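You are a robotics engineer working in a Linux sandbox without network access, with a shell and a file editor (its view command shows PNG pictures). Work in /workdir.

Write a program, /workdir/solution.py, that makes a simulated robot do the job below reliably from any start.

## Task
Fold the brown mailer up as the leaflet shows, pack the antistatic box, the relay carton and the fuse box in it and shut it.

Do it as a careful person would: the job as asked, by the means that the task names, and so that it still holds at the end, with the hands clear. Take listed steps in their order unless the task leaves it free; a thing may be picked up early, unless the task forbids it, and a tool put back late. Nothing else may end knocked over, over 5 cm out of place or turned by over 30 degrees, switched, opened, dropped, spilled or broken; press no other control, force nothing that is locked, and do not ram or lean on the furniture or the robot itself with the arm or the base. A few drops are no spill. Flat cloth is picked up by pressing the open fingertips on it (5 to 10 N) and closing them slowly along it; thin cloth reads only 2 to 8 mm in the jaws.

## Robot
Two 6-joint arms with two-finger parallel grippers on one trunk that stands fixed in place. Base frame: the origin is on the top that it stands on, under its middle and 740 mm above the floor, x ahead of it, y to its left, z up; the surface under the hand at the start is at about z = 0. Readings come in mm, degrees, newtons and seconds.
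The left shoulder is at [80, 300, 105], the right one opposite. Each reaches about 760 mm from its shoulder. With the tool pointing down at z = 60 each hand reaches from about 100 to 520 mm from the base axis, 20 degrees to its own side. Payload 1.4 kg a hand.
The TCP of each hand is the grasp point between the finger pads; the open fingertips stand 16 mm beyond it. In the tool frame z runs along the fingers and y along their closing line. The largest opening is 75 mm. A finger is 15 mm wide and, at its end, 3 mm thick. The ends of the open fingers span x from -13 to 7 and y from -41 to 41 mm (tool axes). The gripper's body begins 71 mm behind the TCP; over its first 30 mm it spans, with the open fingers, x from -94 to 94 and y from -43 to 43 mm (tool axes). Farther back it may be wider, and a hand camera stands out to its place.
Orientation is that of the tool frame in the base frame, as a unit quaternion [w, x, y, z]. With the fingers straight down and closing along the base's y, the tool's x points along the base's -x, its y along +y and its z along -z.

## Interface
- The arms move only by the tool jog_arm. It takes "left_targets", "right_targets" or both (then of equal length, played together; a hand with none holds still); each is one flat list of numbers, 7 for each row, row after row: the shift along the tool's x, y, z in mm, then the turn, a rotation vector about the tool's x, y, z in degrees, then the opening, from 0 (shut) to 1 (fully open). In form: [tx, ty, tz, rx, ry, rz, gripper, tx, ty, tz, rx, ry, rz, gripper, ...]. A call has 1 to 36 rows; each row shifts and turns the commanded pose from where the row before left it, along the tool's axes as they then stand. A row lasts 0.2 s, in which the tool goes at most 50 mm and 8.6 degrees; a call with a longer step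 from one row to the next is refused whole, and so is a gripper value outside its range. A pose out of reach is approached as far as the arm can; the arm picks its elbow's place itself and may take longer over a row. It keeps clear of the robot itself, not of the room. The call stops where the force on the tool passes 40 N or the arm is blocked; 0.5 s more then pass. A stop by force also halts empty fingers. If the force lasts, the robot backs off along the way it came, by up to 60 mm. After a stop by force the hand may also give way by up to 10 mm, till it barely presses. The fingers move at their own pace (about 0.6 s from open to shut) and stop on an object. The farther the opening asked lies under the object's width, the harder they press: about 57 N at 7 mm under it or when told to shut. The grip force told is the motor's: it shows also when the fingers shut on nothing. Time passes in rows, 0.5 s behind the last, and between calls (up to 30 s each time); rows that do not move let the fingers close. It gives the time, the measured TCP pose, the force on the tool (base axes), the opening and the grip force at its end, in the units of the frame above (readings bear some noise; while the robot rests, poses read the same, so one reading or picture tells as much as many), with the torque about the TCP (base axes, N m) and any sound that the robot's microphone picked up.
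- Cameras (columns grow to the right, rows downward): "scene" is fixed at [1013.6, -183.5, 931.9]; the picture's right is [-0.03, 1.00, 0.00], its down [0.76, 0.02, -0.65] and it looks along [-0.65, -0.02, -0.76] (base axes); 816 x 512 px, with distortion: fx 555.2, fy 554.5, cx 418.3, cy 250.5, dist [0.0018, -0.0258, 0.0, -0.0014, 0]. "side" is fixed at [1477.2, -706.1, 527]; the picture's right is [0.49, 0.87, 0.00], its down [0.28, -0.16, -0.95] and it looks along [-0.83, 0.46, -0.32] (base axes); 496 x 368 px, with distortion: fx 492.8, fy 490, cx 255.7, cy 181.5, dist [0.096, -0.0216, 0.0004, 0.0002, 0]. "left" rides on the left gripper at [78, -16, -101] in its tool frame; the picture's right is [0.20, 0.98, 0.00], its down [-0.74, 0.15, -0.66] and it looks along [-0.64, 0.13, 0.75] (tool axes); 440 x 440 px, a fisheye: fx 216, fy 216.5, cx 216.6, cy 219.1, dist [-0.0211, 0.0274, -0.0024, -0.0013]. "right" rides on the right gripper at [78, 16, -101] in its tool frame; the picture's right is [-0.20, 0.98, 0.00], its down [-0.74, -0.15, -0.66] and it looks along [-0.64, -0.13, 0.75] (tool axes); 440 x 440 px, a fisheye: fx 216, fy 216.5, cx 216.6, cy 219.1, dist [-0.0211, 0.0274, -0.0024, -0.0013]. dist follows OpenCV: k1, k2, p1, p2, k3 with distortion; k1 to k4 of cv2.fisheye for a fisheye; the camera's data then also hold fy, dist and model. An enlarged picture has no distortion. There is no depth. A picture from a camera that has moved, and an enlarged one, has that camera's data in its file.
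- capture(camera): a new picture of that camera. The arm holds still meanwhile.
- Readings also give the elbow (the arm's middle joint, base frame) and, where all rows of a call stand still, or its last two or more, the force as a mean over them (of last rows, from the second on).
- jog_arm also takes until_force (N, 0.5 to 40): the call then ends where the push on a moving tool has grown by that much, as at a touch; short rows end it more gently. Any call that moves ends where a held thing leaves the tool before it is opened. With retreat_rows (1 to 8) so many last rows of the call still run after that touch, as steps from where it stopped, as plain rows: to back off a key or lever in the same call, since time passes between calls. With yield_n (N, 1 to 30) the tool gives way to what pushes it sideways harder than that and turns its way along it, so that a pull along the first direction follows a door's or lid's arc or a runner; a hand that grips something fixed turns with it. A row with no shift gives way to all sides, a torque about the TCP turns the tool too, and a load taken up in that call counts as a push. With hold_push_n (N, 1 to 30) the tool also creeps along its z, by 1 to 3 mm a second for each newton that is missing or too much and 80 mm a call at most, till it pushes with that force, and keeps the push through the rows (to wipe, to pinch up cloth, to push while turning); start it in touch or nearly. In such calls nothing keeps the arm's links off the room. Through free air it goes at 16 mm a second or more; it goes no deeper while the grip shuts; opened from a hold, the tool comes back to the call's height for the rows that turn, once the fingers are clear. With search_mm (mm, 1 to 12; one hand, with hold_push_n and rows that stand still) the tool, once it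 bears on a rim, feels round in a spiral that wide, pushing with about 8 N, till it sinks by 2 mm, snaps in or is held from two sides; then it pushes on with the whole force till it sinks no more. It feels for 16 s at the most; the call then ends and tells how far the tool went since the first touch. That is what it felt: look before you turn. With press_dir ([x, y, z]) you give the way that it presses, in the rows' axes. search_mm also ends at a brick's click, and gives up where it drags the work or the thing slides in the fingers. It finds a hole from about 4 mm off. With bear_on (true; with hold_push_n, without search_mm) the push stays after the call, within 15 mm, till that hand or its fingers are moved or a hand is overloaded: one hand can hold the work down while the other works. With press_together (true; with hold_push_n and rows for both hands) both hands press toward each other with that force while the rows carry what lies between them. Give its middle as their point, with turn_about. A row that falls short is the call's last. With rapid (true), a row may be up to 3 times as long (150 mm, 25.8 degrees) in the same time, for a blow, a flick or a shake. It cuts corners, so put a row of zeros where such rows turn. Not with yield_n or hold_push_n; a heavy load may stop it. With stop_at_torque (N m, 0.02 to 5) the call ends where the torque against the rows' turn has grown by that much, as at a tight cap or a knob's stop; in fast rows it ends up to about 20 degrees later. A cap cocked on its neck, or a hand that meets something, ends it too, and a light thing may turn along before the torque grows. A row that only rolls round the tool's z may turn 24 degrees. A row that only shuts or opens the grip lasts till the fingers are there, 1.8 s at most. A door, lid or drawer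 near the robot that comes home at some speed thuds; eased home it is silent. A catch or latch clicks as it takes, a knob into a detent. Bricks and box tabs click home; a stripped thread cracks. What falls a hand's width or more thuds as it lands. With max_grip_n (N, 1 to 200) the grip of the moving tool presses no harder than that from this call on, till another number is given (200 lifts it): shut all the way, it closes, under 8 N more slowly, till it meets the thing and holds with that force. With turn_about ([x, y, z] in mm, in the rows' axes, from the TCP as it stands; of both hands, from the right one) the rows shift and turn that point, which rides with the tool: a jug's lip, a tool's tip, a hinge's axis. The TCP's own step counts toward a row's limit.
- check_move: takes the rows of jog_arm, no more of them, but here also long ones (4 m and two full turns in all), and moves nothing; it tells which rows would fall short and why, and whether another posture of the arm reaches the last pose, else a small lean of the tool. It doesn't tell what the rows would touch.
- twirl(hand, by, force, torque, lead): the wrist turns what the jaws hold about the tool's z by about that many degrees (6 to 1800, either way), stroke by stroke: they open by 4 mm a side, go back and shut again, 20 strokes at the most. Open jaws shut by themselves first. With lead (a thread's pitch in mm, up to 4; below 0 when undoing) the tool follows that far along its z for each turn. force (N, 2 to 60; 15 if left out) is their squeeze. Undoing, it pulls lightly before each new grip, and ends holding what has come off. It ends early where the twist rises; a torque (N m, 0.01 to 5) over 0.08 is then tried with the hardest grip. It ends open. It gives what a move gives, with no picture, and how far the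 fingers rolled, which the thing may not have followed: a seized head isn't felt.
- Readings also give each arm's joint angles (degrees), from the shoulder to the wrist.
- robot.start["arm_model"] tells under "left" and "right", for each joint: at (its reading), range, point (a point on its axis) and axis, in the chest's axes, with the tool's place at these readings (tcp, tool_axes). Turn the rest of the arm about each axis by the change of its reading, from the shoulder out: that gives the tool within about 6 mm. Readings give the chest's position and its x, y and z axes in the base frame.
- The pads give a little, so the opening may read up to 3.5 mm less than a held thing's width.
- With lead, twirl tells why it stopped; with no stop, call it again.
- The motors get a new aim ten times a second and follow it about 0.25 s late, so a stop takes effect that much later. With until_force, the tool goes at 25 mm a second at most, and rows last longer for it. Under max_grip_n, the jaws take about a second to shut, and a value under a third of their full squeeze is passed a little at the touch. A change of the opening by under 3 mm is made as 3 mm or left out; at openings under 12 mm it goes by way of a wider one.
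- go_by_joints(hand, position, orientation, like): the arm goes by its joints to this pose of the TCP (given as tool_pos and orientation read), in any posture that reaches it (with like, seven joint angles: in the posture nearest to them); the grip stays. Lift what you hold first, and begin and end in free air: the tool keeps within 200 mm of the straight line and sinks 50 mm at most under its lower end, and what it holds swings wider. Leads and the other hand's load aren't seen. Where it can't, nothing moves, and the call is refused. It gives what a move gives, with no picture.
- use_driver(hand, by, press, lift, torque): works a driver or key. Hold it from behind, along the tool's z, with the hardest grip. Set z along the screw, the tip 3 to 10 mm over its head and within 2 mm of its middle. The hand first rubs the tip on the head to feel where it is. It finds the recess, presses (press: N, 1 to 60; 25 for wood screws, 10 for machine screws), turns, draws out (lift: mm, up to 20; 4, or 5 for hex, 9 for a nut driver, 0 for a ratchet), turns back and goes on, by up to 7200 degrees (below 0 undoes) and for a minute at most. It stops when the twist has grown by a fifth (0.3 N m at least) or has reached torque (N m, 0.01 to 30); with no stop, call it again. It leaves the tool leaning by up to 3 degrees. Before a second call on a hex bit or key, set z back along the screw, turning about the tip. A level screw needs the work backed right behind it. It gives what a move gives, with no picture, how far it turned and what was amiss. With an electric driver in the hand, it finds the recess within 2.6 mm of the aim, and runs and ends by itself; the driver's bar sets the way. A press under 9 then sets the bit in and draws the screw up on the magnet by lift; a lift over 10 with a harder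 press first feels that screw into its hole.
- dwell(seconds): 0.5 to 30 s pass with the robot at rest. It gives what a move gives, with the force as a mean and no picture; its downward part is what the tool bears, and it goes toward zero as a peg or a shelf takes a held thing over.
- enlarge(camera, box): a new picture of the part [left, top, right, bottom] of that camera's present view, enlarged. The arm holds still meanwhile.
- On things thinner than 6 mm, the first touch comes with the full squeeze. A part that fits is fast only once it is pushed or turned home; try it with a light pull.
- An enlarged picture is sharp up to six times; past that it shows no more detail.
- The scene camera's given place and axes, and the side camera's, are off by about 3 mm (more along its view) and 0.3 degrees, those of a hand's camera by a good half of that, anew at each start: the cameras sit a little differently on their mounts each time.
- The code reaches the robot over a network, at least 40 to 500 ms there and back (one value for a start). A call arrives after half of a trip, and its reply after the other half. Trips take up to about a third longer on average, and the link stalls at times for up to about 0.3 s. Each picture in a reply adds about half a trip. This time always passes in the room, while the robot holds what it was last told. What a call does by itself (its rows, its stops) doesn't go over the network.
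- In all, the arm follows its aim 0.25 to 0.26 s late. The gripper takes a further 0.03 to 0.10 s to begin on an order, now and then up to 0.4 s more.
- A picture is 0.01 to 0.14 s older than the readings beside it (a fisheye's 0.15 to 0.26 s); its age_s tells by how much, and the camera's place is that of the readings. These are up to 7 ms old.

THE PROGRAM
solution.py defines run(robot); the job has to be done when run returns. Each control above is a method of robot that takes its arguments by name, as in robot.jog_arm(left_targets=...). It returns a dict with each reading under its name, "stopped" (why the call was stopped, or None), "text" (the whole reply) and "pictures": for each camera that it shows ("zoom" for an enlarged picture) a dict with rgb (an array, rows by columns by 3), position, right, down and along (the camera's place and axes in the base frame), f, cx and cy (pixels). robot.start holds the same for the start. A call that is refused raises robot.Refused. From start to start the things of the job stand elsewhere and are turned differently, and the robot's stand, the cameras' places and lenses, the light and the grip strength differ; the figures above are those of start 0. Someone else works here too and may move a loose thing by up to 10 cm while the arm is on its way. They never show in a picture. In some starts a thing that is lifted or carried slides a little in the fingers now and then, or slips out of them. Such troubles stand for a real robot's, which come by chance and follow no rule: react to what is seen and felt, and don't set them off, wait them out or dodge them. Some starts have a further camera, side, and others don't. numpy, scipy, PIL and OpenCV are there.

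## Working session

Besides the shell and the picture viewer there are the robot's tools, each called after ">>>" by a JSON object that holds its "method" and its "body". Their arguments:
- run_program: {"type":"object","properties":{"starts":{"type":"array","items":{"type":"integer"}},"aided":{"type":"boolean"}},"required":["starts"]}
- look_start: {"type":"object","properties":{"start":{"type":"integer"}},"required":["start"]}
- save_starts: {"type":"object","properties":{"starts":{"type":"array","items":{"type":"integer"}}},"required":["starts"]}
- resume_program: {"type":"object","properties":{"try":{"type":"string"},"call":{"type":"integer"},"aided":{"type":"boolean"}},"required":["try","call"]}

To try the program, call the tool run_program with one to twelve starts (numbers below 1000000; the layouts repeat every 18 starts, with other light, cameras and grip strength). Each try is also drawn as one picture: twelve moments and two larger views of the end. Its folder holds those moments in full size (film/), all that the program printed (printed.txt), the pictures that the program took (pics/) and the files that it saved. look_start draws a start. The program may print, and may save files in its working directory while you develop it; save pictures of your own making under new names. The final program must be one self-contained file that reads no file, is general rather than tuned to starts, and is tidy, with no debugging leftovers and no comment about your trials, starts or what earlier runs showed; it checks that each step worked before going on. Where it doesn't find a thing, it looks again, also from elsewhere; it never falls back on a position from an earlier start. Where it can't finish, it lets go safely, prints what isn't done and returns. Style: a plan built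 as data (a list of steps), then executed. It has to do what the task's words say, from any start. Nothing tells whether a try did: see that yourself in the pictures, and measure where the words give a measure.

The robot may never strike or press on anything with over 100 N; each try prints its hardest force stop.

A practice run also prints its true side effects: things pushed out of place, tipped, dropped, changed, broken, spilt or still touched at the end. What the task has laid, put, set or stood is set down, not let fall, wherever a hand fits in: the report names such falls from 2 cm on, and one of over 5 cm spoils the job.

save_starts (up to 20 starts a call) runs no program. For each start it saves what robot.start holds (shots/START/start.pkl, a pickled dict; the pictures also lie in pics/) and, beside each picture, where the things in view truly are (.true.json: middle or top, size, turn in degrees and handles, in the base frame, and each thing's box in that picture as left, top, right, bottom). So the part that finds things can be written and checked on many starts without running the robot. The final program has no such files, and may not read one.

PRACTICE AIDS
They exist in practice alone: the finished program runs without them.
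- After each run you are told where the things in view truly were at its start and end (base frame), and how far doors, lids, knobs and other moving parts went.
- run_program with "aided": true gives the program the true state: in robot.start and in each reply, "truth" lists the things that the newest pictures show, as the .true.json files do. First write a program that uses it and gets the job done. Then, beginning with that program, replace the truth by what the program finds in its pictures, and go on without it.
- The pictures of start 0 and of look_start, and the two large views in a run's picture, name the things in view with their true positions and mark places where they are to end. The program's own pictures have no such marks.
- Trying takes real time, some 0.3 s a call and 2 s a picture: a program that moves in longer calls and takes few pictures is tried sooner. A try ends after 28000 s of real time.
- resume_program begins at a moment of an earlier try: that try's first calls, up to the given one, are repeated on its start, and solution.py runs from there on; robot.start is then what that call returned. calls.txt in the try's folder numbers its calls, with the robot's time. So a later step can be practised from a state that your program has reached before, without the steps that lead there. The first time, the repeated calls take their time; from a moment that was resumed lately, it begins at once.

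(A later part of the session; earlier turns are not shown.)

View /workdir/out/m1.png

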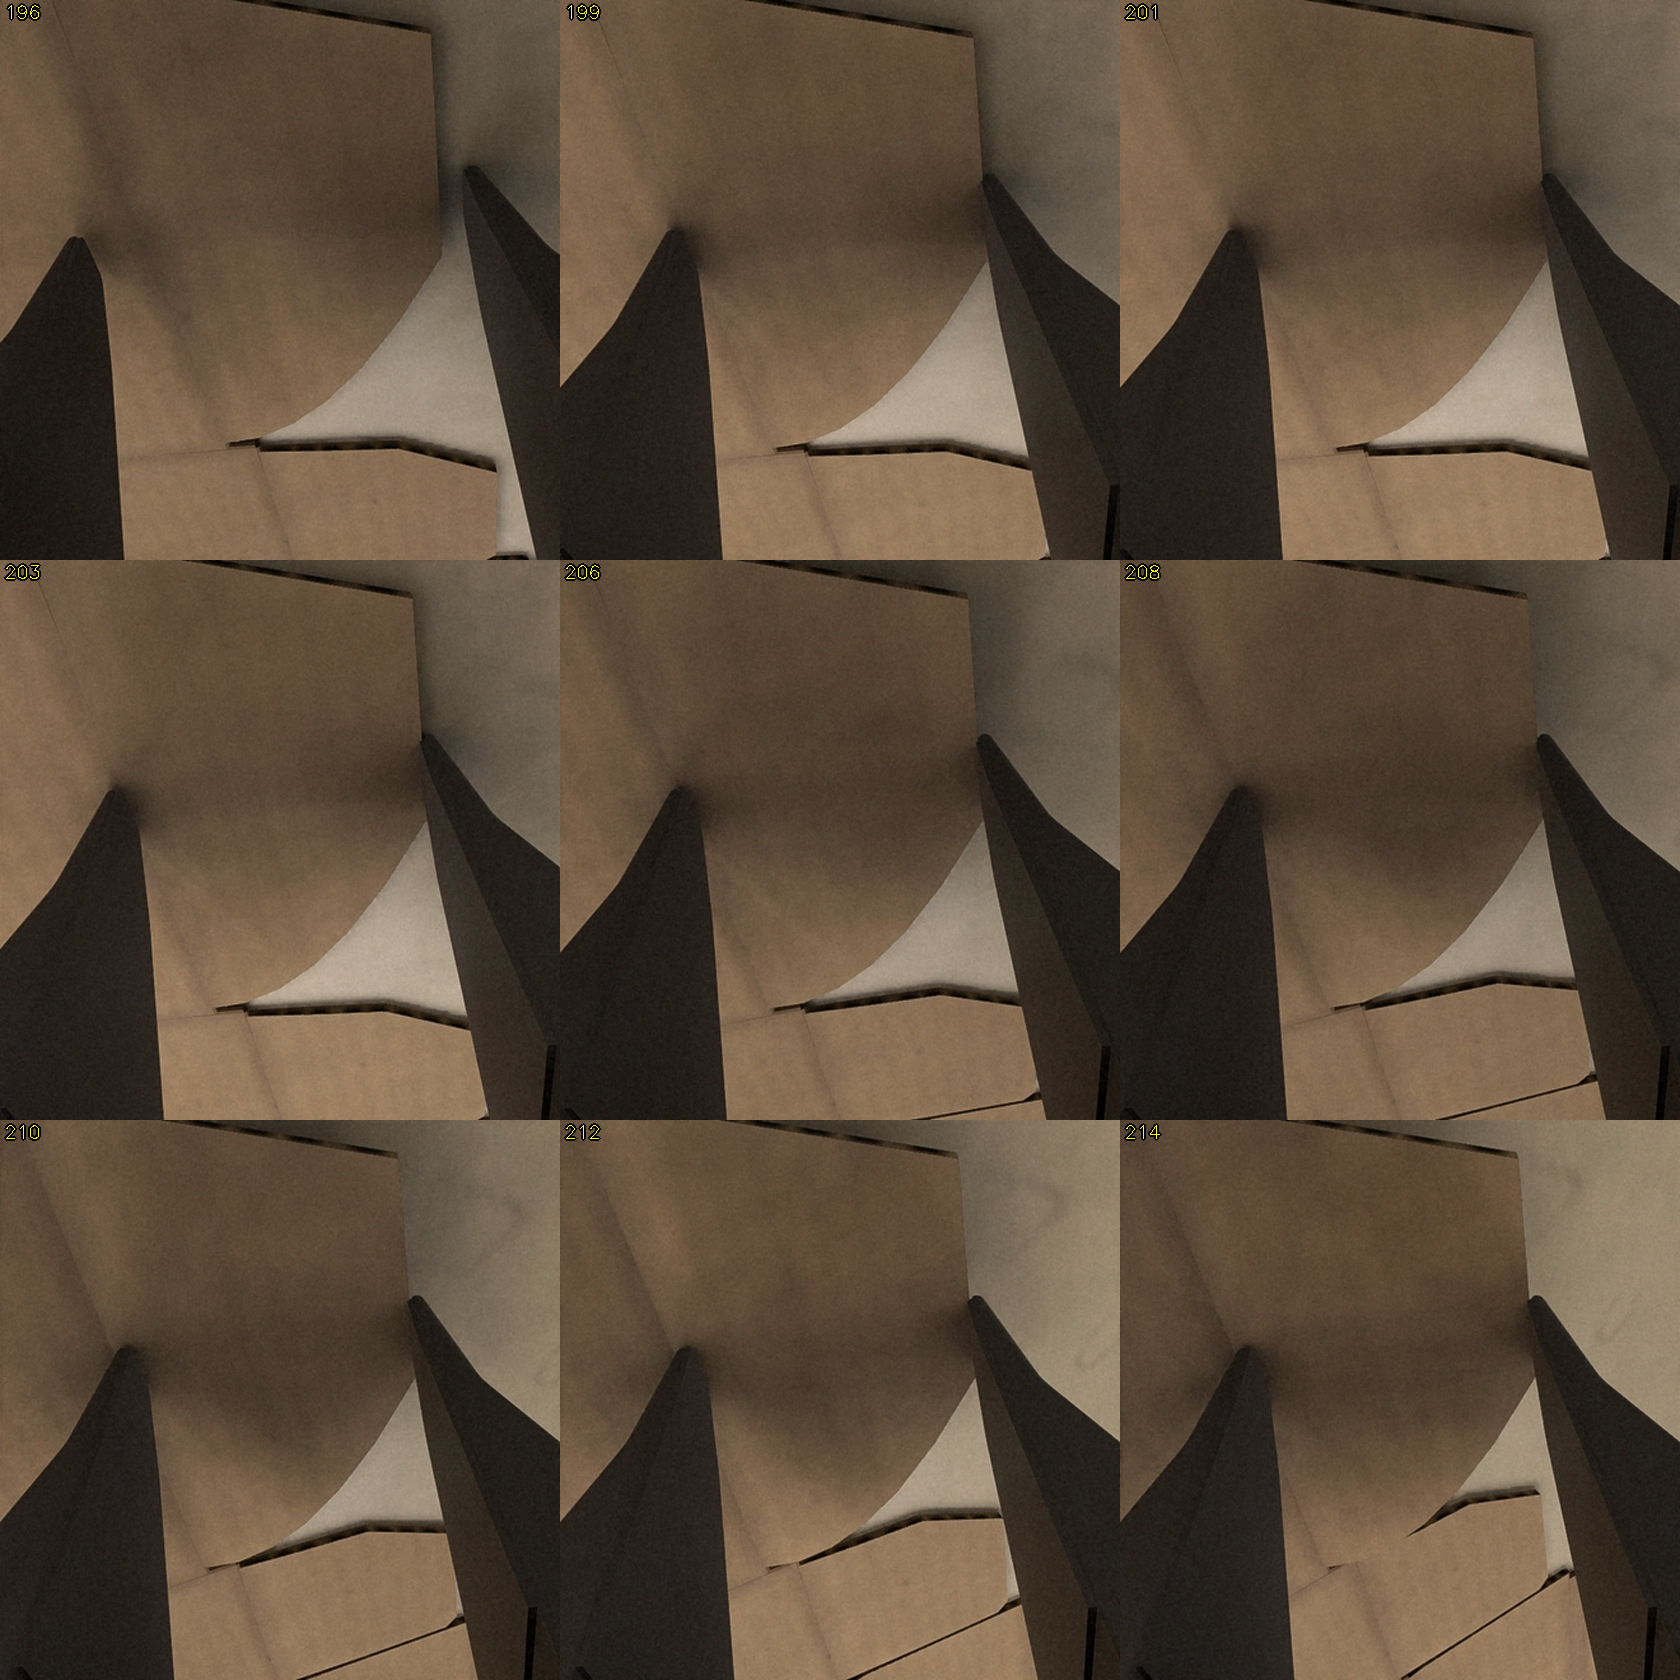

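```bash
cd /workdir; ls; wc -l src/*.py dev/*.py; cat src/core.py
```

```text
dev
out
pics
runs
shots
solution.py
src
start0
   282 src/core.py
   244 src/fold.py
    75 src/hand.py
   395 src/job.py
    78 src/plan.py
    88 src/shape.py
   272 src/sight.py
    16 dev/cal1.py
    28 dev/cal2.py
    32 dev/cam.py
   222 dev/core.py
    12 dev/dp.py
    43 dev/dry.py
    47 dev/flat.py
    22 dev/geo0.py
    10 dev/gt.py
    28 dev/id1.py
    36 dev/kin.py
    85 dev/lab.py
   128 dev/model.py
    14 dev/montage.py
    57 dev/ops.py
   123 dev/rig.py
    27 dev/s1.py
    20 dev/s2.py
    29 dev/s3.py
    70 dev/sim.py
   130 dev/steps.py
     9 dev/t1.py
    14 dev/t2.py
     8 dev/t3.py
    20 dev/t4.py
    15 dev/t5.py
    27 dev/t6.py
    10 dev/t7.py
    87 dev/tap.py
  2803 total
from functools import partial
import numpy as np, cv2
from scipy.spatial.transform import Rotation
from scipy.optimize import least_squares
from scipy.ndimage import gaussian_filter1d

HANDS = ("left", "right")
UP = np.array([0.0, 0.0, 1.0])
TIP = np.array([1.5, 0.0, 16.0])             # end of the shut fingers, tool axes
JOINTS = [0, 1, 3, 4, 5, 6]                  # the readings that belong to real joints
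STIFFNESS = np.array([80, 80, 80, 10, 10, 10.0])       # N m / rad
STICTION = np.array([0.16, 0.17, 0.25, 0.24, 0.22, 0.18])   # degrees that a joint trails
MARGIN = np.array([[2, 56, 2, 2, 9, 2.0], [2, 2, 2, 2, 9, 2.0]])     # degrees kept from the joints' ends
TRUNK = [(0 * UP, 70 * UP, 55), (0 * UP, 700 * UP, 25)]


def sin(a): return np.sin(np.radians(a))
def cos(a): return np.cos(np.radians(a))
def unit(v): return np.asarray(v, float) / np.linalg.norm(v)
def wrap(a): return (a + 180) % 360 - 180
def rot(v): return cv2.Rodrigues(np.radians(np.asarray(v, float)))[0]
def rotvec(R): return np.degrees(Rotation.from_matrix(R).as_rotvec())
def apply(T, P): return np.asarray(P, float) @ T[:3, :3].T + T[:3, 3]
def inv(T): return pose(-T[:3, :3].T @ T[:3, 3], T[:3, :3].T)
def place(x, y, yaw): return pose((x, y, 0), rot([0, 0, yaw]))
def bearing(v): return np.degrees(np.arctan2(v[1], v[0]))
def heading(T): return bearing(T[:3, 0])


def pose(p=(0, 0, 0), R=None):
    T = np.eye(4)
    T[:3, 3] = p
    if R is not None:
        T[:3, :3] = R
    return T


def blend(A, B, s):
    turn = rotvec(A[:3, :3].T @ B[:3, :3])
    return pose(A[:3, 3] + s * (B[:3, 3] - A[:3, 3]), A[:3, :3] @ rot(s * turn))


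def axes(z, x):
    z = unit(z)
    x = unit(np.asarray(x, float) - np.dot(x, z) * z)
    return np.c_[x, np.cross(z, x), z]


def lean(toward, tilt, camera):
    """Tool axes: fingers down, camera at azimuth `camera`, then the wrist tilted to azimuth `toward`."""
    return rot(np.array([-sin(toward), cos(toward), 0]) * tilt) @ axes(-UP, (cos(camera), sin(camera), 0))


def at(p, R, tip=TIP):
    """The tool pose with axes R that puts the tool's point `tip` at p."""
    return pose(np.asarray(p, float) - R @ tip, R)


def to_segment(points, a, b):
    """Distances of points from the segment a-b."""
    share = np.clip((points - a) @ (b - a) / ((b - a) @ (b - a) + 1e-9), 0, 1)
    return np.linalg.norm(points - a - share[..., None] * (b - a), axis=-1)


class Failed(Exception):
    """A step did not work."""


class Way:
    """A point of a path: true tool pose, opening (mm), and a force to be put on the point `tip`."""

    def __init__(self, T=None, grip=None, force=None, tip=TIP, straight=True):
        self.T, self.grip, self.force, self.tip, self.straight = T, grip, force, tip, straight


class Arm:
    def __init__(self, name, model, reading):
        self.name = name
        self.zero = np.array(model["at"])[JOINTS]
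        self.limits = np.array(model["range"], float)[JOINTS]
        self.points = np.array(model["point"])[JOINTS] + [0, 0, 105]
        self.axes = np.array([unit(a) for a in np.array(model["axis"])[JOINTS]])
        u, _, v = np.linalg.svd(np.array(model["tool_axes"]).T)
        self.tool = pose(np.array(model["tcp"]) + [0, 0, 105], u @ v)
        self.offset = np.zeros(6)            # true joint angles less the readings
        self.trim = np.zeros(6)
        self.read(reading)
        self.grip, self.way = min(75.0, self.opening), Way()
        self.restart()

    def read(self, r):
        w, x, y, z = r[self.name + "_orientation"]
        self.measured = pose(r[self.name + "_tool_pos"], Rotation.from_quat([x, y, z, w]).as_matrix())
        self.q = np.array(r[self.name + "_joint angles"])[JOINTS]
        self.opening = r[self.name + "_opening"]
        self.squeeze = r[self.name + "_finger_force"]

    def restart(self):
        """The robot has dropped its aim and goes on from where it stands."""
        self.command = self.measured
        self.goal, self.bend, self.drag = self.q + self.offset, np.zeros(6), np.zeros(6)
        self.trim = np.zeros(6)

    def chain(self, q):
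        R, t, points, turn_axes = np.eye(3), np.zeros(3), [], []
        for p, a, angle in zip(self.points, self.axes, q - self.zero):
            points.append(R @ p + t)
            turn_axes.append(R @ a)
            Q = rot(a * angle)
            t, R = t + R @ (p - Q @ p), R @ Q
        return pose(t, R) @ self.tool, np.array(points), np.array(turn_axes)

    def fk(self, q):
        return self.chain(q)[0]

    def ik(self, T, q=None, tip=TIP):
        """True joint angles for pose T; at a joint's end the tip's place goes before the tool's turn."""
        low, high = self.limits[:, 0] + self.offset + MARGIN[0], self.limits[:, 1] + self.offset - MARGIN[1]
        q = np.clip(self.goal if q is None else q, low, high)
        for _ in range(60):
            F, P, A = self.chain(q)
            x = apply(F, tip)
            error = np.r_[apply(T, tip) - x, 40 * np.radians(rotvec(T[:3, :3] @ F[:3, :3].T))]
            J = np.vstack([np.cross(A, x - P).T, 40 * A.T])
            for _ in range(2):
                step = np.degrees(np.linalg.solve(J.T @ J + 4 * np.eye(6), J.T @ error))
                held = ((q <= low) & (step < 0)) | ((q >= high) & (step > 0))
                if not held.any():
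                    break
                J[:, held] = 0
            q = np.clip(q + step * min(1, 20 / (np.abs(step).max() + 1e-9)), low, high)
            if np.abs(step).max() < 0.005:
                break
        return q

    def links(self, q):
        """The arm as capsules (end, end, radius): foot, upper arm, then forearm, wrist and gripper."""
        T, P, A = self.chain(q)
        side = 18 if self.name == "right" else -18
        gripper = [((-44, 0, -95), (-44, 0, -150), 33), ((-78, -48, -78), (-78, 48, -78), 20), ((-10, -48, -78), (-10, 48, -78), 20),
                   ((86, side, -110), (-15, 0, -135), 18), ((86, side, -102), (86, side, -116), 22)]
        return [(P[0] * (1, 1, 0), P[0] * (1, 1, 0) + 110 * UP, 52), (P[1], P[2], 36), (P[2], P[3], 42),
                (P[4] - 55 * A[4], P[4] + 35 * A[4], 36)] + [(apply(T, a), apply(T, b), r) for a, b, r in gripper]

    def clearance(self, q):
        """How far (mm) wrist and gripper keep from the arm's own foot and upper arm and from the trunk."""
        links = self.links(q)
        points = np.array([(a, (a + b) / 2, b) for a, b, _ in links[3:]])
        radii = np.array([[r] for _, _, r in links[3:]])
        return min((to_segment(points, a, b) - radii - r).min() for a, b, r in links[:2] + TRUNK)

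    def miss(self, q, T):
        """How far joint angles q leave the tool from pose T, in millimetres and degrees together."""
        D = inv(T) @ self.fk(q)
        return np.linalg.norm(apply(D, TIP) - TIP) + np.linalg.norm(rotvec(D[:3, :3]))

    def posture(self, T, tip=TIP):
        """Joint angles for pose T, found without regard to where the arm is."""
        turn, sense = bearing(T[:3, 3] - self.points[0]), self.axes[0, 2]
        camera = T[:3, 0] - T[2, 0] * (T[:3, 2] - UP) / (T[2, 2] - 1 - 1e-6)
        return self.ik(T, np.array([sense * turn, 15, 70, 60, 90, sense * wrap(180 + turn - bearing(camera))]), tip)

    def solve(self, T):
        """Joint angles that reach T clear of the robot itself; None if there are none."""
        q = self.posture(T)
        return q if self.miss(q, T) < 1.5 and self.clearance(q) > 22 else None

    def true(self):
        return self.fk(self.q + self.offset) @ inv(self.fk(self.q)) @ self.measured

    def tip(self, tip=TIP):
        return apply(self.true(), tip)

    def yielding(self, q, force, tip):
        """How far the soft joints give when the point `tip` presses with `force`."""
        if force is None:
            return np.zeros(6)
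        T, P, A = self.chain(q)
        return np.degrees(np.cross(A, apply(T, tip) - P) @ np.asarray(force, float) / 1000 / STIFFNESS)

    def pull(self, gain, limit):
        """Trim the aim by a share of what the joints lag."""
        self.trim = np.clip(self.trim + gain * (self.goal - self.offset - self.q), -limit, limit)

    def leg(self, way):
        """The stretch from the present goal to `way`: a function of 0..1 that gives joint angles and their give."""
        knots, start, end = [self.goal], self.bend, self.bend
        if way.T is not None and way.straight:
            shift, A = pose(way.tip), self.fk(self.goal)
            count = int(max(np.linalg.norm(way.T[:3, 3] - A[:3, 3]) / 25, np.linalg.norm(rotvec(A[:3, :3].T @ way.T[:3, :3])) / 12)) + 1
            for i in range(1, count + 1):
                knots.append(self.ik(blend(A @ shift, way.T @ shift, i / count) @ inv(shift), knots[-1], way.tip))
        elif way.T is not None:
            last = min((self.ik(way.T, tip=way.tip), self.posture(way.T, way.tip)), key=lambda q: self.miss(q, way.T))
            heights = [apply(self.fk(q), TIP)[2] for q in (self.goal, last)]
            for s in np.linspace(0, 1, 7)[1:]:
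                q = self.goal + s * (last - self.goal)
                sag = np.interp(s, (0, 1), heights) - apply(self.fk(q), TIP)[2]
                knots.append(self.ik(pose(sag * UP) @ self.fk(q), q) if sag > 1 else q)
        if way.T is not None or way.force is not None:
            end = self.yielding(knots[-1], way.force, way.tip)
        self.grip = self.grip if way.grip is None else way.grip
        self.way = self.way if way.T is None else way
        places = np.linspace(0, 1, len(knots))
        return lambda s: (np.array([np.interp(s, places, joint) for joint in np.transpose(knots)]), start + s * (end - start))

    def row(self, q, bend):
        """The jog row that takes the aim on to the true joint angles q, allowing for give and friction."""
        self.drag = np.clip(self.drag + 0.5 * (q - self.goal), -STICTION, STICTION)
        self.goal, self.bend = q, bend
        aim = q + bend + self.drag + self.trim - self.offset
        aim = self.fk(np.clip(aim, self.limits[:, 0] + 0.5, self.limits[:, 1] - 0.5))
        step, self.command = inv(self.command) @ aim, aim
        return [*step[:3, 3], *rotvec(step[:3, :3]), self.grip / 75]


class Rig:
    """Moves the two arms through true poses."""

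    def __init__(self, robot):
        self.robot, self.heard = robot, ""
        self.arm = {h: Arm(h, robot.start["arm_model"][h], robot.start) for h in HANDS}

    def move(self, speed=200, turn=36, still=0, squeeze=None, **paths):
        """Lead each named hand along its list of Ways, both in step, then wait `still` rows."""
        stopped = self.play(self.rows(paths, speed, turn, still), squeeze)
        if stopped and "left the tool" in stopped:
            rest = {h: [Way(a.way.T, None, a.way.force, a.way.tip)] for h, a in self.arm.items()}
            stopped = self.play(self.rows(rest, min(speed, 80), turn, still), squeeze)
        if stopped:
            raise Failed("the arm stopped: " + stopped)

    def rows(self, paths, speed, turn, still):
        rows, marks = {h: [] for h in paths}, np.linspace(0, 1, 25)
        for i in range(max(map(len, paths.values()))):
            legs = {h: self.arm[h].leg(path[i] if i < len(path) else Way()) for h, path in paths.items()}
            time = np.full(24, 1e-3)
            for h, leg in legs.items():
                angles = [sum(leg(s)) for s in marks]
                poses = [self.arm[h].fk(q) for q in angles]
                steps = [inv(A) @ B for A, B in zip(poses, poses[1:])]
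                time = np.max([time, [np.linalg.norm(D[:3, 3]) / speed for D in steps],
                               [np.linalg.norm(rotvec(D[:3, :3])) / turn for D in steps],
                               np.abs(np.diff(angles, axis=0)).max(1) / 70], axis=0)
            time = np.r_[0, np.cumsum(time)]
            for s in np.interp(np.linspace(0, time[-1], int(np.ceil(time[-1] / 0.19)) + 1)[1:], time, marks):
                for h, leg in legs.items():
                    rows[h].append(self.arm[h].row(*leg(s)))
        return {h: rows[h] + [[0.0] * 6 + [self.arm[h].grip / 75]] * still for h in rows}

    def play(self, rows, squeeze):
        """Send the rows; returns why the robot stopped, or None."""
        rows = {h: list(r) for h, r in rows.items()}
        while any(rows.values()):
            parts = {h: r[:36] for h, r in rows.items()}
            options = {h + "_targets": [float(x) for row in part for x in row] for h, part in parts.items()}
            if squeeze is not None:
                options["max_grip_n"] = squeeze
            try:
                reply = self.robot.jog_arm(**options)
            except self.robot.Refused as refusal:
                reply = dict(self.robot.dwell(seconds=0.5), stopped=str(refusal))
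            for arm in self.arm.values():
                arm.read(reply)
            self.heard += reply["text"].partition("heard:")[2].partition("\n")[0]
            short = [h for h in HANDS if h + " hand out of reach" in reply["text"]]
            if reply["stopped"] or short:
                for h in HANDS if reply["stopped"] else short:
                    self.arm[h].restart()
                return reply["stopped"] or "out of reach"
            rows = {h: r[36:] for h, r in rows.items()}
        return None

    def settle(self, *hands, within=1.2):
        """In free air: trim the aim until the hands stand where they should."""
        for _ in range(3):
            off = [h for h in hands if np.linalg.norm(self.arm[h].tip() - apply(self.arm[h].fk(self.arm[h].goal), TIP)) > within]
            if not off:
                return
            for h in off:
                self.arm[h].pull(0.8, 1)
            self.move(still=1, **{h: [Way()] for h in off})
```

```bash
cd /workdir; cat src/shape.py src/hand.py
```

```text
from core import *


# ---------------------------------------------------------------- the mailer
# Its frame: X along the base, +Y toward the lid. A panel is (parent, point on its hinge, way out, outline).

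def arc(x, y, radius, first, last, count):
    return [(x + radius * cos(a), y + radius * sin(a)) for a in np.linspace(first, last, count)]


def disc(x, y, radius):
    return np.array(arc(x, y, radius, 0, 330, 12))


def mirrored(points, flip):
    points = np.array(points, float)
    return np.vstack([points, points[::-1] * flip])


PANELS = {
    "base": (None, None, None, mirrored([(108.3, -66.6), (108.3, 66.6)], (-1, 1))),
    "front": ("base", (0, -66.6), (0, -1), mirrored([*arc(0, -134, 11, 60, 0, 2), (105, -134), (105, -66.6)], (-1, 1))),
    "back": ("base", (0, 66.6), (0, 1), mirrored([(105, 66.6), (105, 134.6)], (-1, 1))),
    "lid": ("back", (0, 134.6), (0, 1), mirrored([(97, 134.6), (97, 263.5)], (-1, 1))),
    "tuck": ("lid", (0, 263.5), (0, 1), mirrored([(92.8, 263.5), *arc(70.8, 303.5, 22, 0, 90, 4)], (-1, 1))),
}
for s, k in ((1, "+"), (-1, "-")):
    for name, parent, hinge, outline in (
            ("outer", "base", 108.3, mirrored([(108.3, 68), (176.3, 68)], (1, -1))),
            ("top", "outer" + k, 176.3, mirrored([(176.3, 63.6), (183, 63.6)], (1, -1))),
            ("inner", "top" + k, 183, mirrored([(183, 63.6), (248, 60)], (1, -1))),
            ("front ear", "front", 105, [(105, -69.5), (105, -132.5), (142, -130), (166, -117), (166, -70)]),
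            ("back ear", "back", 105, [(105, 69.5), (105, 132.5), (142, 130), (166, 117), (166, 70)]),
            ("wing", "lid", 97, [(97, 135), (112, 140), (124, 148), (140, 165), (155.4, 190), (155.4, 236), (97, 257)])):
        PANELS[name + k] = (parent, (s * hinge, 0), (s, 0), np.array(outline, float) * (s, 1))

BLANK = mirrored([*arc(0, -134, 11, 90, 0, 4), (105, -134), (105, -132.5), (142, -130), (166, -117), (166, -73),
                  (163, -69.5), (176.3, -68), (176.3, -63.6), (248, -60), (248, -46.5), (250, -45), (250, -25),
                  (248, -23), (248, 23), (250, 25), (250, 45), (248, 46.5), (248, 60), (176.3, 63.6), (176.3, 68),
                  (163, 69.5), (166, 73), (166, 117), (142, 130), (105, 132.5), (105, 134.6), (100, 136), (112, 140),
                  (124, 148), (140, 165), (155.4, 190), (155.4, 236), (97, 257), (97, 263.3), (92.8, 263.3),
                  *arc(70.8, 303.5, 22, 0, 90, 5)], (-1, 1))


def frame(panel, angles):
    """Takes a panel's points on the flat blank to where they are with the creases at `angles`."""
    parent, hinge, out, _ = PANELS[panel]
    if parent is None:
        return np.eye(4)
    p, R = np.array([*hinge, 1.5]), rot(np.array([out[1], -out[0], 0]) * angles.get(panel, 0))
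    return frame(parent, angles) @ pose(p - R @ p, R)


def lifted(points, z=0.0):
    return np.c_[points, np.zeros(len(points)) + z]


def depth(outline, point):
    """How far (mm) a point lies inside an outline; below 0 outside."""
    return cv2.pointPolygonTest(np.asarray(outline, np.float32)[:, :2].copy(), (float(point[0]), float(point[1])), True)


def along(outline, step):
    """Points along an anticlockwise outline, with their outward normals."""
    points, normals = [], []
    for a, b in zip(outline, np.roll(outline, -1, 0)):
        length = np.linalg.norm(b - a)
        if length >= 8:
            t, count = (b - a) / length, max(1, int((length - 3) / step))
            points += [a + (1.5 + (i + 0.5) / count * (length - 3)) * t for i in range(count)]
            normals += [(t[1], -t[0])] * count
    return np.array(points), np.array(normals)


class Item:
    def __init__(self, name, size, tint):
        self.name, self.size, self.tint = name, np.array(size, float), np.array(tint)
        self.corners = np.array([(x, y, z) for z in (0, 1) for x, y in ((.5, .5), (-.5, .5), (-.5, -.5), (.5, -.5))]) * size
        self.T = None

    def outline(self, T=None):
        return apply(self.T if T is None else T, self.corners[:4])[:, :2]


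CARD_TINT = np.array([0.092, -0.073])        # tints are (log red/green, log blue/green), less the table's
ITEMS = {"antistatic box": ((105, 54, 18), (0.30, 0.26)),
         "relay carton": ((70, 45, 18), (-0.50, 0.65)),
         "fuse box": ((56, 36, 17), (0.07, -0.72))}
from sight import *


# ---------------------------------------------------------------- a hand at the mailer

EDGE = np.array([7.0, 0.0, 16.0])            # the corner of the fingertips on the camera's side


def finger(side, opening, x=1.5):
    """The tip of one finger, in tool axes."""
    return np.array([x, side * (opening / 2 + 1.5), 16.0])


def between(x, keys):
    """Interpolate a table {x: values}."""
    return [np.interp(x, list(keys), column) for column in zip(*keys.values())]


class Hand:
    """A hand whose poses are given in the mailer's frame as for the left hand; the right hand mirrors them."""

    def __init__(self, job, name):
        self.job, self.rig, self.name, self.arm = job, job.rig, name, job.rig.arm[name]
        self.sign = 1 if name == "left" else -1
        self.side = "+" if name == "left" else "-"

    def world(self):
        return self.job.M @ np.diag([self.sign, 1, 1, 1.0])

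    def way(self, T, grip=None, force=None, tip=TIP, straight=True):
        flip = np.array([1, self.sign, 1, 1.0])
        return Way(self.world() @ T * flip, grip, None if force is None else self.world()[:3, :3] @ force, tip * flip[:3], straight)

    def to(self, p, R, grip=None, force=None, tip=TIP, straight=True):
        return self.way(at(p, R, tip), grip, force, tip, straight)

    def local(self, T):
        return np.linalg.inv(self.world()) @ T * [1, self.sign, 1, 1.0]

    def tip(self, tip=TIP):
        return apply(self.local(self.arm.true()), tip)

    def go(self, *ways, **options):
        self.rig.move(**{self.name: ways}, **options)

    def reach(self, *ways, within=1.5, **options):
        """Go through free air and come to stand exactly."""
        self.go(*ways, still=1, **options)
        self.rig.settle(self.name, within=within)

    def follow(self, way, gain):
        """Go to `way` against whatever holds the hand back."""
        self.go(way, speed=50, still=1)
        self.arm.pull(gain, 9)

    def grip(self, opening, squeeze=None, rows=4):
        self.go(Way(grip=opening), still=rows, squeeze=squeeze)
        return self.arm.opening

    def hold(self, p, R, force, opening, tip=TIP):
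        """Press the mailer down at p with the fingertips."""
        p = np.array(p, float)
        self.reach(self.to([*p[:2], 115], R, opening, None, tip, False), self.to(p + 10 * UP, R, tip=tip), within=2)
        self.go(self.to(p, R, tip=tip), self.to(p, R, None, -force * UP, tip), speed=70, still=1)

    def lift(self, height=115):
        """Ease off and rise straight up."""
        T = self.arm.true()
        self.arm.trim = np.zeros(6)
        self.go(Way(T), speed=100)
        self.go(Way(pose(max(height - self.arm.tip()[2], 0) * UP) @ T), speed=140)

    def home(self):
        """The pose from which the hand's camera looks at the mailer."""
        return self.to([205, -25, 170], lean(0, 45, 90), 75, straight=False)
```

```bash
cd /workdir; cat src/fold.py src/plan.py
```

```text
from hand import *


# ---------------------------------------------------------------- folding
# A crease keeps a little over half of the angle that it was bent to, so every panel is bent well past its place.

def pry(hand, edge, out, camera, angle, tilt=0):
    """Raise a flat flap: one fingertip pins it near its crease, the other takes its edge, and the hand tips over."""
    edge, out, camera = (np.array([*v, 0.0]) for v in (edge, out, camera))
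    R = axes(-UP * cos(tilt) - camera * sin(tilt), camera)
    x, side = 7 if tilt else 1.5, -np.sign(R[:, 1] @ out)

    def pinning(turn, z, opening, back=68, **options):
        return hand.way(at(edge - back * out + z * UP, rot(np.cross(out, UP) * turn) @ R, finger(side, opening, x)), **options)

    both = dict(force=-14 * UP, tip=np.array([x, 0, 16.0]))
    hand.reach(pinning(-2, 100, 75, grip=75, straight=False), pinning(-2, 12, 75))
    hand.go(pinning(-3, 3, 75), pinning(-3, 3, 75, **both), speed=50, still=2)
    hand.job.note("pry down", hand)
    hand.go(pinning(-3, 3, 66, **both), speed=50)
    hand.job.note("pry shift", hand)
    if hand.grip(0, 8, 8) > 50:
        hand.job.note("pry shut", hand)
        for turn in range(10, angle + 1, 10):
            hand.go(pinning(turn, 3, 66, force=-14 * UP, tip=finger(side, 66, x)), speed=60, turn=30)
            hand.job.note(f"pry {turn}", hand)
    else:
        turn = 0
    hand.grip(75, 200, 3)
    hand.go(pinning(turn, 10, 66), pinning(turn, 50, 66, 75), pinning(0, 110, 66, 75), speed=120)


def raise_back(hand, holder, wing):
    """Pinch the raised wing, roll lid and back wall over the base, and bend the lid back on the return."""
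    def pinch(wing, back=0, lid=0, x=140, gap=0):
        return frame("wing+", {"back": back, "lid": lid, "wing+": wing}) @ pose((x, 200, 1.5 + gap), axes((-1, 0, 0), (0, -1, 0)))

    R = pinch(52)[:3, :3]
    edge = apply(frame("wing+", {"wing+": wing}), (155.4, 200, 1.5)) + 10 * R[:, 1] * np.sign(R[2, 1])
    scoop = lambda depth: pose(edge + (depth - 16) * R[:, 2], R)
    holder.hold((170, -10, 3), lean(0, 35, 90), 20, 0)
    hand.reach(hand.way(pose(70 * UP) @ scoop(-20), 38, straight=False), hand.way(scoop(-12)))
    hand.go(hand.way(scoop(17)), speed=50)
    hand.go(hand.way(pinch(40, x=154, gap=10)), hand.way(pinch(55, x=154, gap=15)), hand.way(pinch(55, gap=8)), speed=40)
    hand.go(hand.way(pinch(55)), speed=40)
    hand.grip(0, 200, 5)
    hand.job.note("pinch", hand)
    for back in (*range(15, 151, 15), 160, 170):
        hand.go(hand.way(pinch(np.interp(back, (15, 90, 150, 170), (55, 5, -15, -25)), back)), speed=80, turn=30)
        hand.job.note(f"roll {back}", hand)
    hand.go(Way(), still=10)
    hand.go(Way(pose(110 * UP) @ hand.arm.fk(hand.arm.goal)), speed=80)
    for back, lid, angle in ((120, 10, -5), (100, 0, 0), (90, -20, 15), (90, -40, 25), (90, -60, 40), (85, -30, 20)):
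        hand.go(hand.way(pinch(angle, back, lid)), speed=80, turn=30)
        hand.job.note(f"back {back} {lid}", hand)
    hand.grip(38, rows=3)
    hand.go(Way(hand.arm.true() @ pose((0, 0, -70))))
    holder.lift()


def raise_front(hand, holder):
    """Slip the fingertips under the front wall's edge and push it over along its arc."""
    def on_wall(angle, radius, inward=0.0, onward=0.0, up=0, **options):
        share = np.clip((angle - 30) / 60, 0, 1)
        out, on = np.array([0, -cos(angle), sin(angle)]), np.array([0, sin(angle), cos(angle)])
        R = lean(-30 + 30 * share, 45 - 10 * share, -5 + 5 * share)
        return hand.to(np.array([28, -66.6, 1.5 + up]) + radius * out, R, force=onward * on - inward * out, **options)

    def where():
        _, y, z = hand.tip() - (0, -66.6, 1.5)
        return np.degrees(np.arctan2(z, -y)), np.hypot(y, z)

    holder.hold((45, 27, 3), lean(0, 32, 0), 20, 30)
    hand.reach(on_wall(0, 86, up=90, grip=0, straight=False), on_wall(0, 86, up=1))
    hand.go(on_wall(1, 68), on_wall(1, 66, 4, 1), speed=40, still=1)
    for _ in range(14):
        angle, radius = where()
        aim = 12 + 1.1 * angle
        if aim > 145:
            hand.go(on_wall(152, 55, 3, 22), speed=50, still=12)
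            hand.job.note("press", hand)
            break
        radius = max(55, min(radius, 68) - 3 * (aim > 45))
        hand.go(on_wall(aim, radius, 4 * np.clip((70 - aim) / 30, 0, 1), 1.5 + 0.03 * aim), speed=50)
        hand.job.note(f"front {aim:.0f}", hand)
    hand.go(*[on_wall(a, 55) for a in (140, 110, 80) if a < angle + 15], on_wall(70, 115), speed=80)
    holder.lift()


def fold_ear(hand, wall, wall_angle, first):
    """Sweep an ear from angle `first` round into the box."""
    ear, end = wall + " ear+", 1 if wall == "back" else -1
    keys = ({-40: (-5, 58, 32, 31), 0: (-5, 58, 45, 32), 45: (-5, 56, 65, 32), 135: (-8, 56, 65, 32)} if wall == "back" else
            {-60: (0, 15, 110, 36), 0: (0, 25, 120, 36), 135: (15, 35, 135, 36)})

    def behind(angle, radius=46, gap=5, push=0.0, up=0, **options):
        toward, tilt, camera, height = between(angle, keys)
        F = frame(ear, {wall: wall_angle, ear: angle})
        p = apply(F, (105 + radius, end * (66.6 + height), -gap)) + up * UP
        return hand.to(p, lean(toward, tilt, camera), force=push * F[:3, 2], **options)

    if wall == "back":
        hand.go(behind(max(first, -15), 100, 0, up=60, grip=0, straight=False), behind(first + 4, 90, 0), behind(first, 66, 16), speed=120)
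        hand.go(behind(first, 55, 8, 1), behind(first + 10, 50, 6, 1.5), speed=60)
    else:
        hand.go(behind(first, 46, 14, up=80, grip=0, straight=False), behind(first, 46, 14), speed=120)
    for angles in ((-20, -10, 5), (20, 35, 50), (70, 90, 110), (125, 145)):
        ways = [behind(a, push=1.5) for a in angles if a > first]
        if ways:
            hand.go(*ways, speed=60)
            hand.job.note(f"{wall} ear {angles[-1]}", hand)
    hand.go(behind(120), behind(90), behind(60, gap=8), behind(50, 75, 12, up=15), speed=100)
    hand.lift()


def at_side(hand, x, z, tilt, opening=0, force=(0, 0), **options):
    """A way that puts the outer fingertip at (x, z) of the side wall's middle."""
    return hand.to((x, -6, z), lean(0, tilt, 90), opening, np.array([force[0], 0, force[1]]), finger(-1, opening), **options)


def round_side(hand, angle, radius, tilt, opening=0):
    return at_side(hand, 108 + radius * cos(angle), 1.5 + radius * sin(angle), tilt, opening, (-sin(angle), cos(angle)))


def raise_side(hand):
    """Slip the fingertips under the pried end of a side panel and stand it up."""
    hand.reach(at_side(hand, 266, 70, 44, straight=False), at_side(hand, 260, 7, 44), within=1.2)
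    hand.go(at_side(hand, 250, 4, 44), at_side(hand, 241, 4, 45, force=(-1, -1)), at_side(hand, 231, 16, 55, force=(-1, 0)),
            at_side(hand, 217, 22, 58, force=(-1, 0)), speed=40)
    hand.job.note("in", hand)
    hand.go(*[round_side(hand, a, 108, 58) for a in (18, 30, 45, 60, 75, 90, 102)], speed=70)
    hand.job.note("raised", hand)
    hand.go(at_side(hand, 130, 100, 62), at_side(hand, 190, 85, 70), speed=120)


def roll_side(hand):
    """Take the side panel between the fingers and roll its inner wall over into the box."""
    hand.go(at_side(hand, 190, 62, 72, 32), speed=120, still=2)
    for angle, tilt in ((52, 72), (70, 68), (86, 65), (100, 62)):
        hand.go(round_side(hand, angle, 86, tilt, 32), speed=60)
    hand.job.note("again", hand)
    for x, z, tilt, down in ((94, 86, 62, 2), (87, 80, 47, 5), (83, 71, 35, 8), (83, 60, 27, 9), (78, 45, 14, 7), (80, 32, 5, 5)):
        hand.go(at_side(hand, x, z, tilt, 32, (-5, -down)), speed=50)
        hand.job.note(f"over {z}", hand)
    hand.go(at_side(hand, 80, 24, 0, 32, (-3, -5)), at_side(hand, 82, 18, -6, 32, (-3, -4)), speed=40)
    hand.job.note("in", hand)


def lock_side(hand):
    """Pinch the double wall and draw it down until its tabs click into their slots."""
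    hand.grip(0, 200, 3)
    hand.go(at_side(hand, 104, 26, 0), speed=40)
    for attempt in range(3):
        hand.job.note("shut", hand)
        if hand.arm.opening < 9.6:
            break
        hand.grip(0 if attempt % 2 else max(0.8, hand.arm.opening - 9), 200, 3)
    width = hand.arm.opening
    for less in (1.5, 2.0, 2.6):
        hand.grip(max(width - less, 0))
        if hand.arm.squeeze < 24:
            break
    opening, squeeze = hand.arm.grip, min(hand.arm.squeeze, 24)
    hand.go(at_side(hand, 104 - opening / 2, hand.tip()[2] - 2, 0, opening, (0, -squeeze)),
            at_side(hand, 104 - opening / 2, 12, 0, opening, (0, -1.5 * squeeze)), speed=25, still=2)
    hand.job.note("down", hand)
    hand.go(at_side(hand, 88, 20, 0, 32), still=3)
    hand.go(at_side(hand, 88, 110, 0, 32))


def crease_tuck(hand, lid):
    """Pinch the tuck flap at its end and bend it forward; its spring is what will hold the lid shut."""
    def pinch(angle, x=68, **options):
        return hand.way(frame("tuck", {"back": 89, "lid": lid, "tuck": angle}) @ at((x, 298, 1.5), axes((-1, 0, 0), (0, -1, 0))), **options)

    first = hand.job.angles["tuck"]
    hand.reach(pinch(first, 160, grip=55, straight=False), pinch(first), within=2)
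    hand.grip(0, 200, 5)
    hand.job.note("pinch", hand)
    for angle in (30, 60, 90, 115):
        if angle > first:
            hand.go(pinch(max(angle - 15, first)), pinch(angle), speed=100)
            hand.job.note(f"tuck {angle}", hand)
    hand.go(*[pinch(a) for a in (100, 85, 70, 60)], speed=100)
    hand.grip(30, rows=3)
    hand.go(Way(hand.arm.true() @ pose((0, 0, -70))))


def crease_wing(hand, lid):
    """Sweep a wing forward with one finger while the other passes behind the lid, then pinch the two together."""
    F, R = frame("lid", {"back": 89, "lid": lid}), axes((-cos(20), -sin(20), 0), (0, -1, 0))
    tip = finger(np.sign(R[2, 1]), 66)

    def behind(angle, gap=3, radius=45, push=0, **options):
        normal = np.array([-sin(angle), 0, cos(angle)])
        p = np.array([97 + radius * cos(angle), 190, 1.5 + radius * sin(angle)]) - gap * normal
        return hand.way(F @ at(p, R, tip), 66, F[:3, :3] @ normal * push, tip, **options)

    hand.go(behind(0, 20, 85, straight=False), behind(0, 14), still=1)
    for angles in ((0, 15), (30, 45), (60, 75), (90, 105), (120, 135)):
        hand.go(*[behind(a, push=2) for a in angles], speed=60)
        hand.job.note(f"wing {angles[-1]}", hand)
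    hand.go(behind(135))
    hand.grip(9, 200, 5)
    hand.job.note("pinch", hand)
    hand.grip(66, rows=3)
    hand.go(behind(110), behind(90, 10), behind(70, 20, 60), behind(30, 20, 85), speed=100)


def shut_lid(hand, holder, first, spring):
    """Span the corner of lid and tuck flap with the fingers, squeeze it sharp, swing it into the box and press the lid home."""
    def corner(lid, tuck, out=0, wider=0, down=0.0, onward=0.0):
        F = frame("lid", {"back": 89, "lid": lid})
        a, b = apply(F, (5, 233.5, 0)), apply(frame("tuck", {"back": 89, "lid": lid, "tuck": tuck}), (5, 300.5, 0))
        inward, side = unit(np.cross((1, 0, 0), b - a)), np.array([1.0, 0, 0])
        inward *= np.sign(inward @ ((a + b) / 2 - apply(F, (5, 263.5, 1.5))))
        R = axes(inward * cos(60) - side * sin(60), inward * sin(60) + side * cos(60))
        return hand.to((a + b) / 2 - out * inward, R, min(75, np.linalg.norm(b - a) + wider), onward * F[:3, 2] - down * UP, EDGE)

    above = corner(first, spring, 15, 20)
    hand.reach(Way(pose(hand.world()[:3, :3] @ (125, 0, 65)) @ above.T, 75, straight=False), Way(pose(45 * UP) @ above.T), above, within=2)
    for lid in (first, *[a for a in (-5, 8, 20) if a > first]):
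        hand.go(corner(lid, spring, -2, 10, onward=1.2 * (lid > first)), speed=50)
    hand.job.note("lid", hand)
    for tuck, down, wider in ((spring, 0, 0), (72, 2, 0), (87, 3, 0), (102, 3.5, -2), (117, 4, -4), (120, 4, -7)):
        hand.follow(corner(17, tuck, 0, wider, down, 0.6), 0.7)
        hand.job.note(f"fold {tuck}", hand)
    for lid in (26, 35, 43, 52, 61, 70):
        hand.follow(corner(lid, 120, 0, -9, min(3, (70 - lid) / 10), 0.6), 0.4)
        hand.job.note(f"lid {lid}", hand)
        if lid == 61:
            T = holder.arm.true()
            holder.go(Way(T), Way(pose(holder.world()[:3, :3] @ (60, 0, 35)) @ T), speed=120)
    start, level = hand.local(hand.arm.fk(hand.arm.goal)), pose(R=lean(0, 55, 0))
    rear = lambda opening: finger(np.sign(start[1, 1]), opening - 3, 7)
    p = apply(start, rear(hand.arm.grip))
    for opening, share in ((38, 0.3), (52, 0.6), (70, 1)):
        hand.follow(hand.to(p, blend(start, level, share)[:3, :3], opening, -0.5 * UP, rear(opening)), 0.3)
        hand.job.note(f"open {opening}", hand)
    for z in (90, 80, 71):
        hand.follow(hand.to([*p[:2], z], level[:3, :3], 70, -2 * UP, rear(70)), 0.6)
        hand.job.note(f"down {z}", hand)
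    hand.go(hand.to([*p[:2], 70], level[:3, :3], 70, -10 * UP, rear(70)), still=3)
    hand.lift(150)
from job import *


# ---------------------------------------------------------------- the plan

class Step:
    """`act` is repeated until `done`. `creases` gives (least, usual, most) degrees for the creases that it works on."""

    def __init__(self, name, act, *args, creases=None, done=None, tries=3, look=True):
        self.name, self.act, self.args, self.creases, self.check, self.tries, self.look = name, act, args, creases or {}, done, tries, look

    def done(self, job):
        return all(low <= job.angles[c] <= high for c, (low, _, high) in self.creases.items()) and (not self.check or self.check())


def make_plan(job):
    near, far = job.near, job.far
    plan = [
        Step("set the things aside", job.clear_one, job.items, done=lambda: all(map(job.is_ready, job.items)), tries=10, look=False),
        Step("slide the blank in front of the robot", job.slide, 0, done=lambda: job.is_at(0), tries=5),
        Step("measure it there", job.measure_flat, done=lambda: job.measured, look=False),
        Step("pry up a lid wing", pry, near, (-155.4, 207), (-1, 0), (0, 1), 60, creases={"wing" + far.side: (17, 27, 60)}),
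        Step("raise the back wall", lambda: raise_back(far, near, job.angles["wing" + far.side]),
             creases={"back": (70, 83, 100), "lid": (-40, -14, 15), "back ear+": (-180, -38, 180), "back ear-": (-180, -38, 180),
                      "wing" + far.side: (-180, 6, 180)}),
        Step("draw the mailer near", job.slide, 1, done=lambda: job.is_at(1)),
        Step("pry up the front wall", pry, near, (60, -134), (0, -1), (1, 0), 30, creases={"front": (7, 10, 120)}),
        Step("raise the front wall", raise_front, near, far,
             creases={"front": (80, 92, 110), "front ear+": (-180, -41, 180), "front ear-": (-180, -41, 180)}),
        Step("push the mailer out", job.slide, 2, done=lambda: job.is_at(2)),
    ]
    for hand in (far, near):
        k = hand.side
        plan += [
            Step("fold a back ear in", job.ear, hand, "back", creases={"back ear" + k: (60, 77, 120)}),
            Step("fold a front ear in", job.ear, hand, "front", creases={"front ear" + k: (60, 77, 120)}),
            Step("pry up a side panel", pry, hand, (250, -35), (1, 0), (0, 1), 40, creases={"inner" + k: (8, 13, 120)}),
            Step("roll a side wall over and lock it", job.side, hand,
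                 creases={"outer" + k: (82, 90, 98), "top" + k: (-180, 80, 180), "inner" + k: (60, 100, 130),
                          "front ear" + k: (-180, 90, 180), "back ear" + k: (-180, 90, 180)}),
        ]
    plan += [Step("pack the " + item.name, job.pack, item, done=partial(job.is_packed, item), tries=5) for item in job.items]
    plan += [
        Step("crease a lid wing", job.on_lid, near, crease_wing, creases={"wing" + near.side: (84, 92, 115)}),
        Step("crease the tuck flap", job.on_lid, far, crease_tuck, creases={"tuck": (40, 57, 100)}),
        Step("crease a lid wing", job.on_lid, far, crease_wing, creases={"wing" + far.side: (84, 92, 115)}),
        Step("shut the lid", job.shut, creases={"lid": (84, 91, 100), "tuck": (75, 89, 105)}),
    ]
    return plan


def carry_out(job, step):
    for _ in range(step.tries):
        if step.done(job):
            return
        try:
            step.act(*step.args)
        except Failed as trouble:
            print(f"{step.name}: {trouble}")
            job.let_go()
        if step.look:
            job.look({crease: usual for crease, (_, usual, _) in step.creases.items()})
    if not step.done(job):
        raise Failed(step.name)


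def run(robot):
    job = Job(robot)
    plan = [Step("find the mailer and the things", job.survey, done=lambda: job.near is not None, look=False)]
    try:
        carry_out(job, plan[0])
        plan = make_plan(job)
        while plan:
            carry_out(job, plan[0])
            del plan[0]
    except Failed:
        job.let_go()
        print("Not done: " + "; ".join(step.name for step in plan))
```

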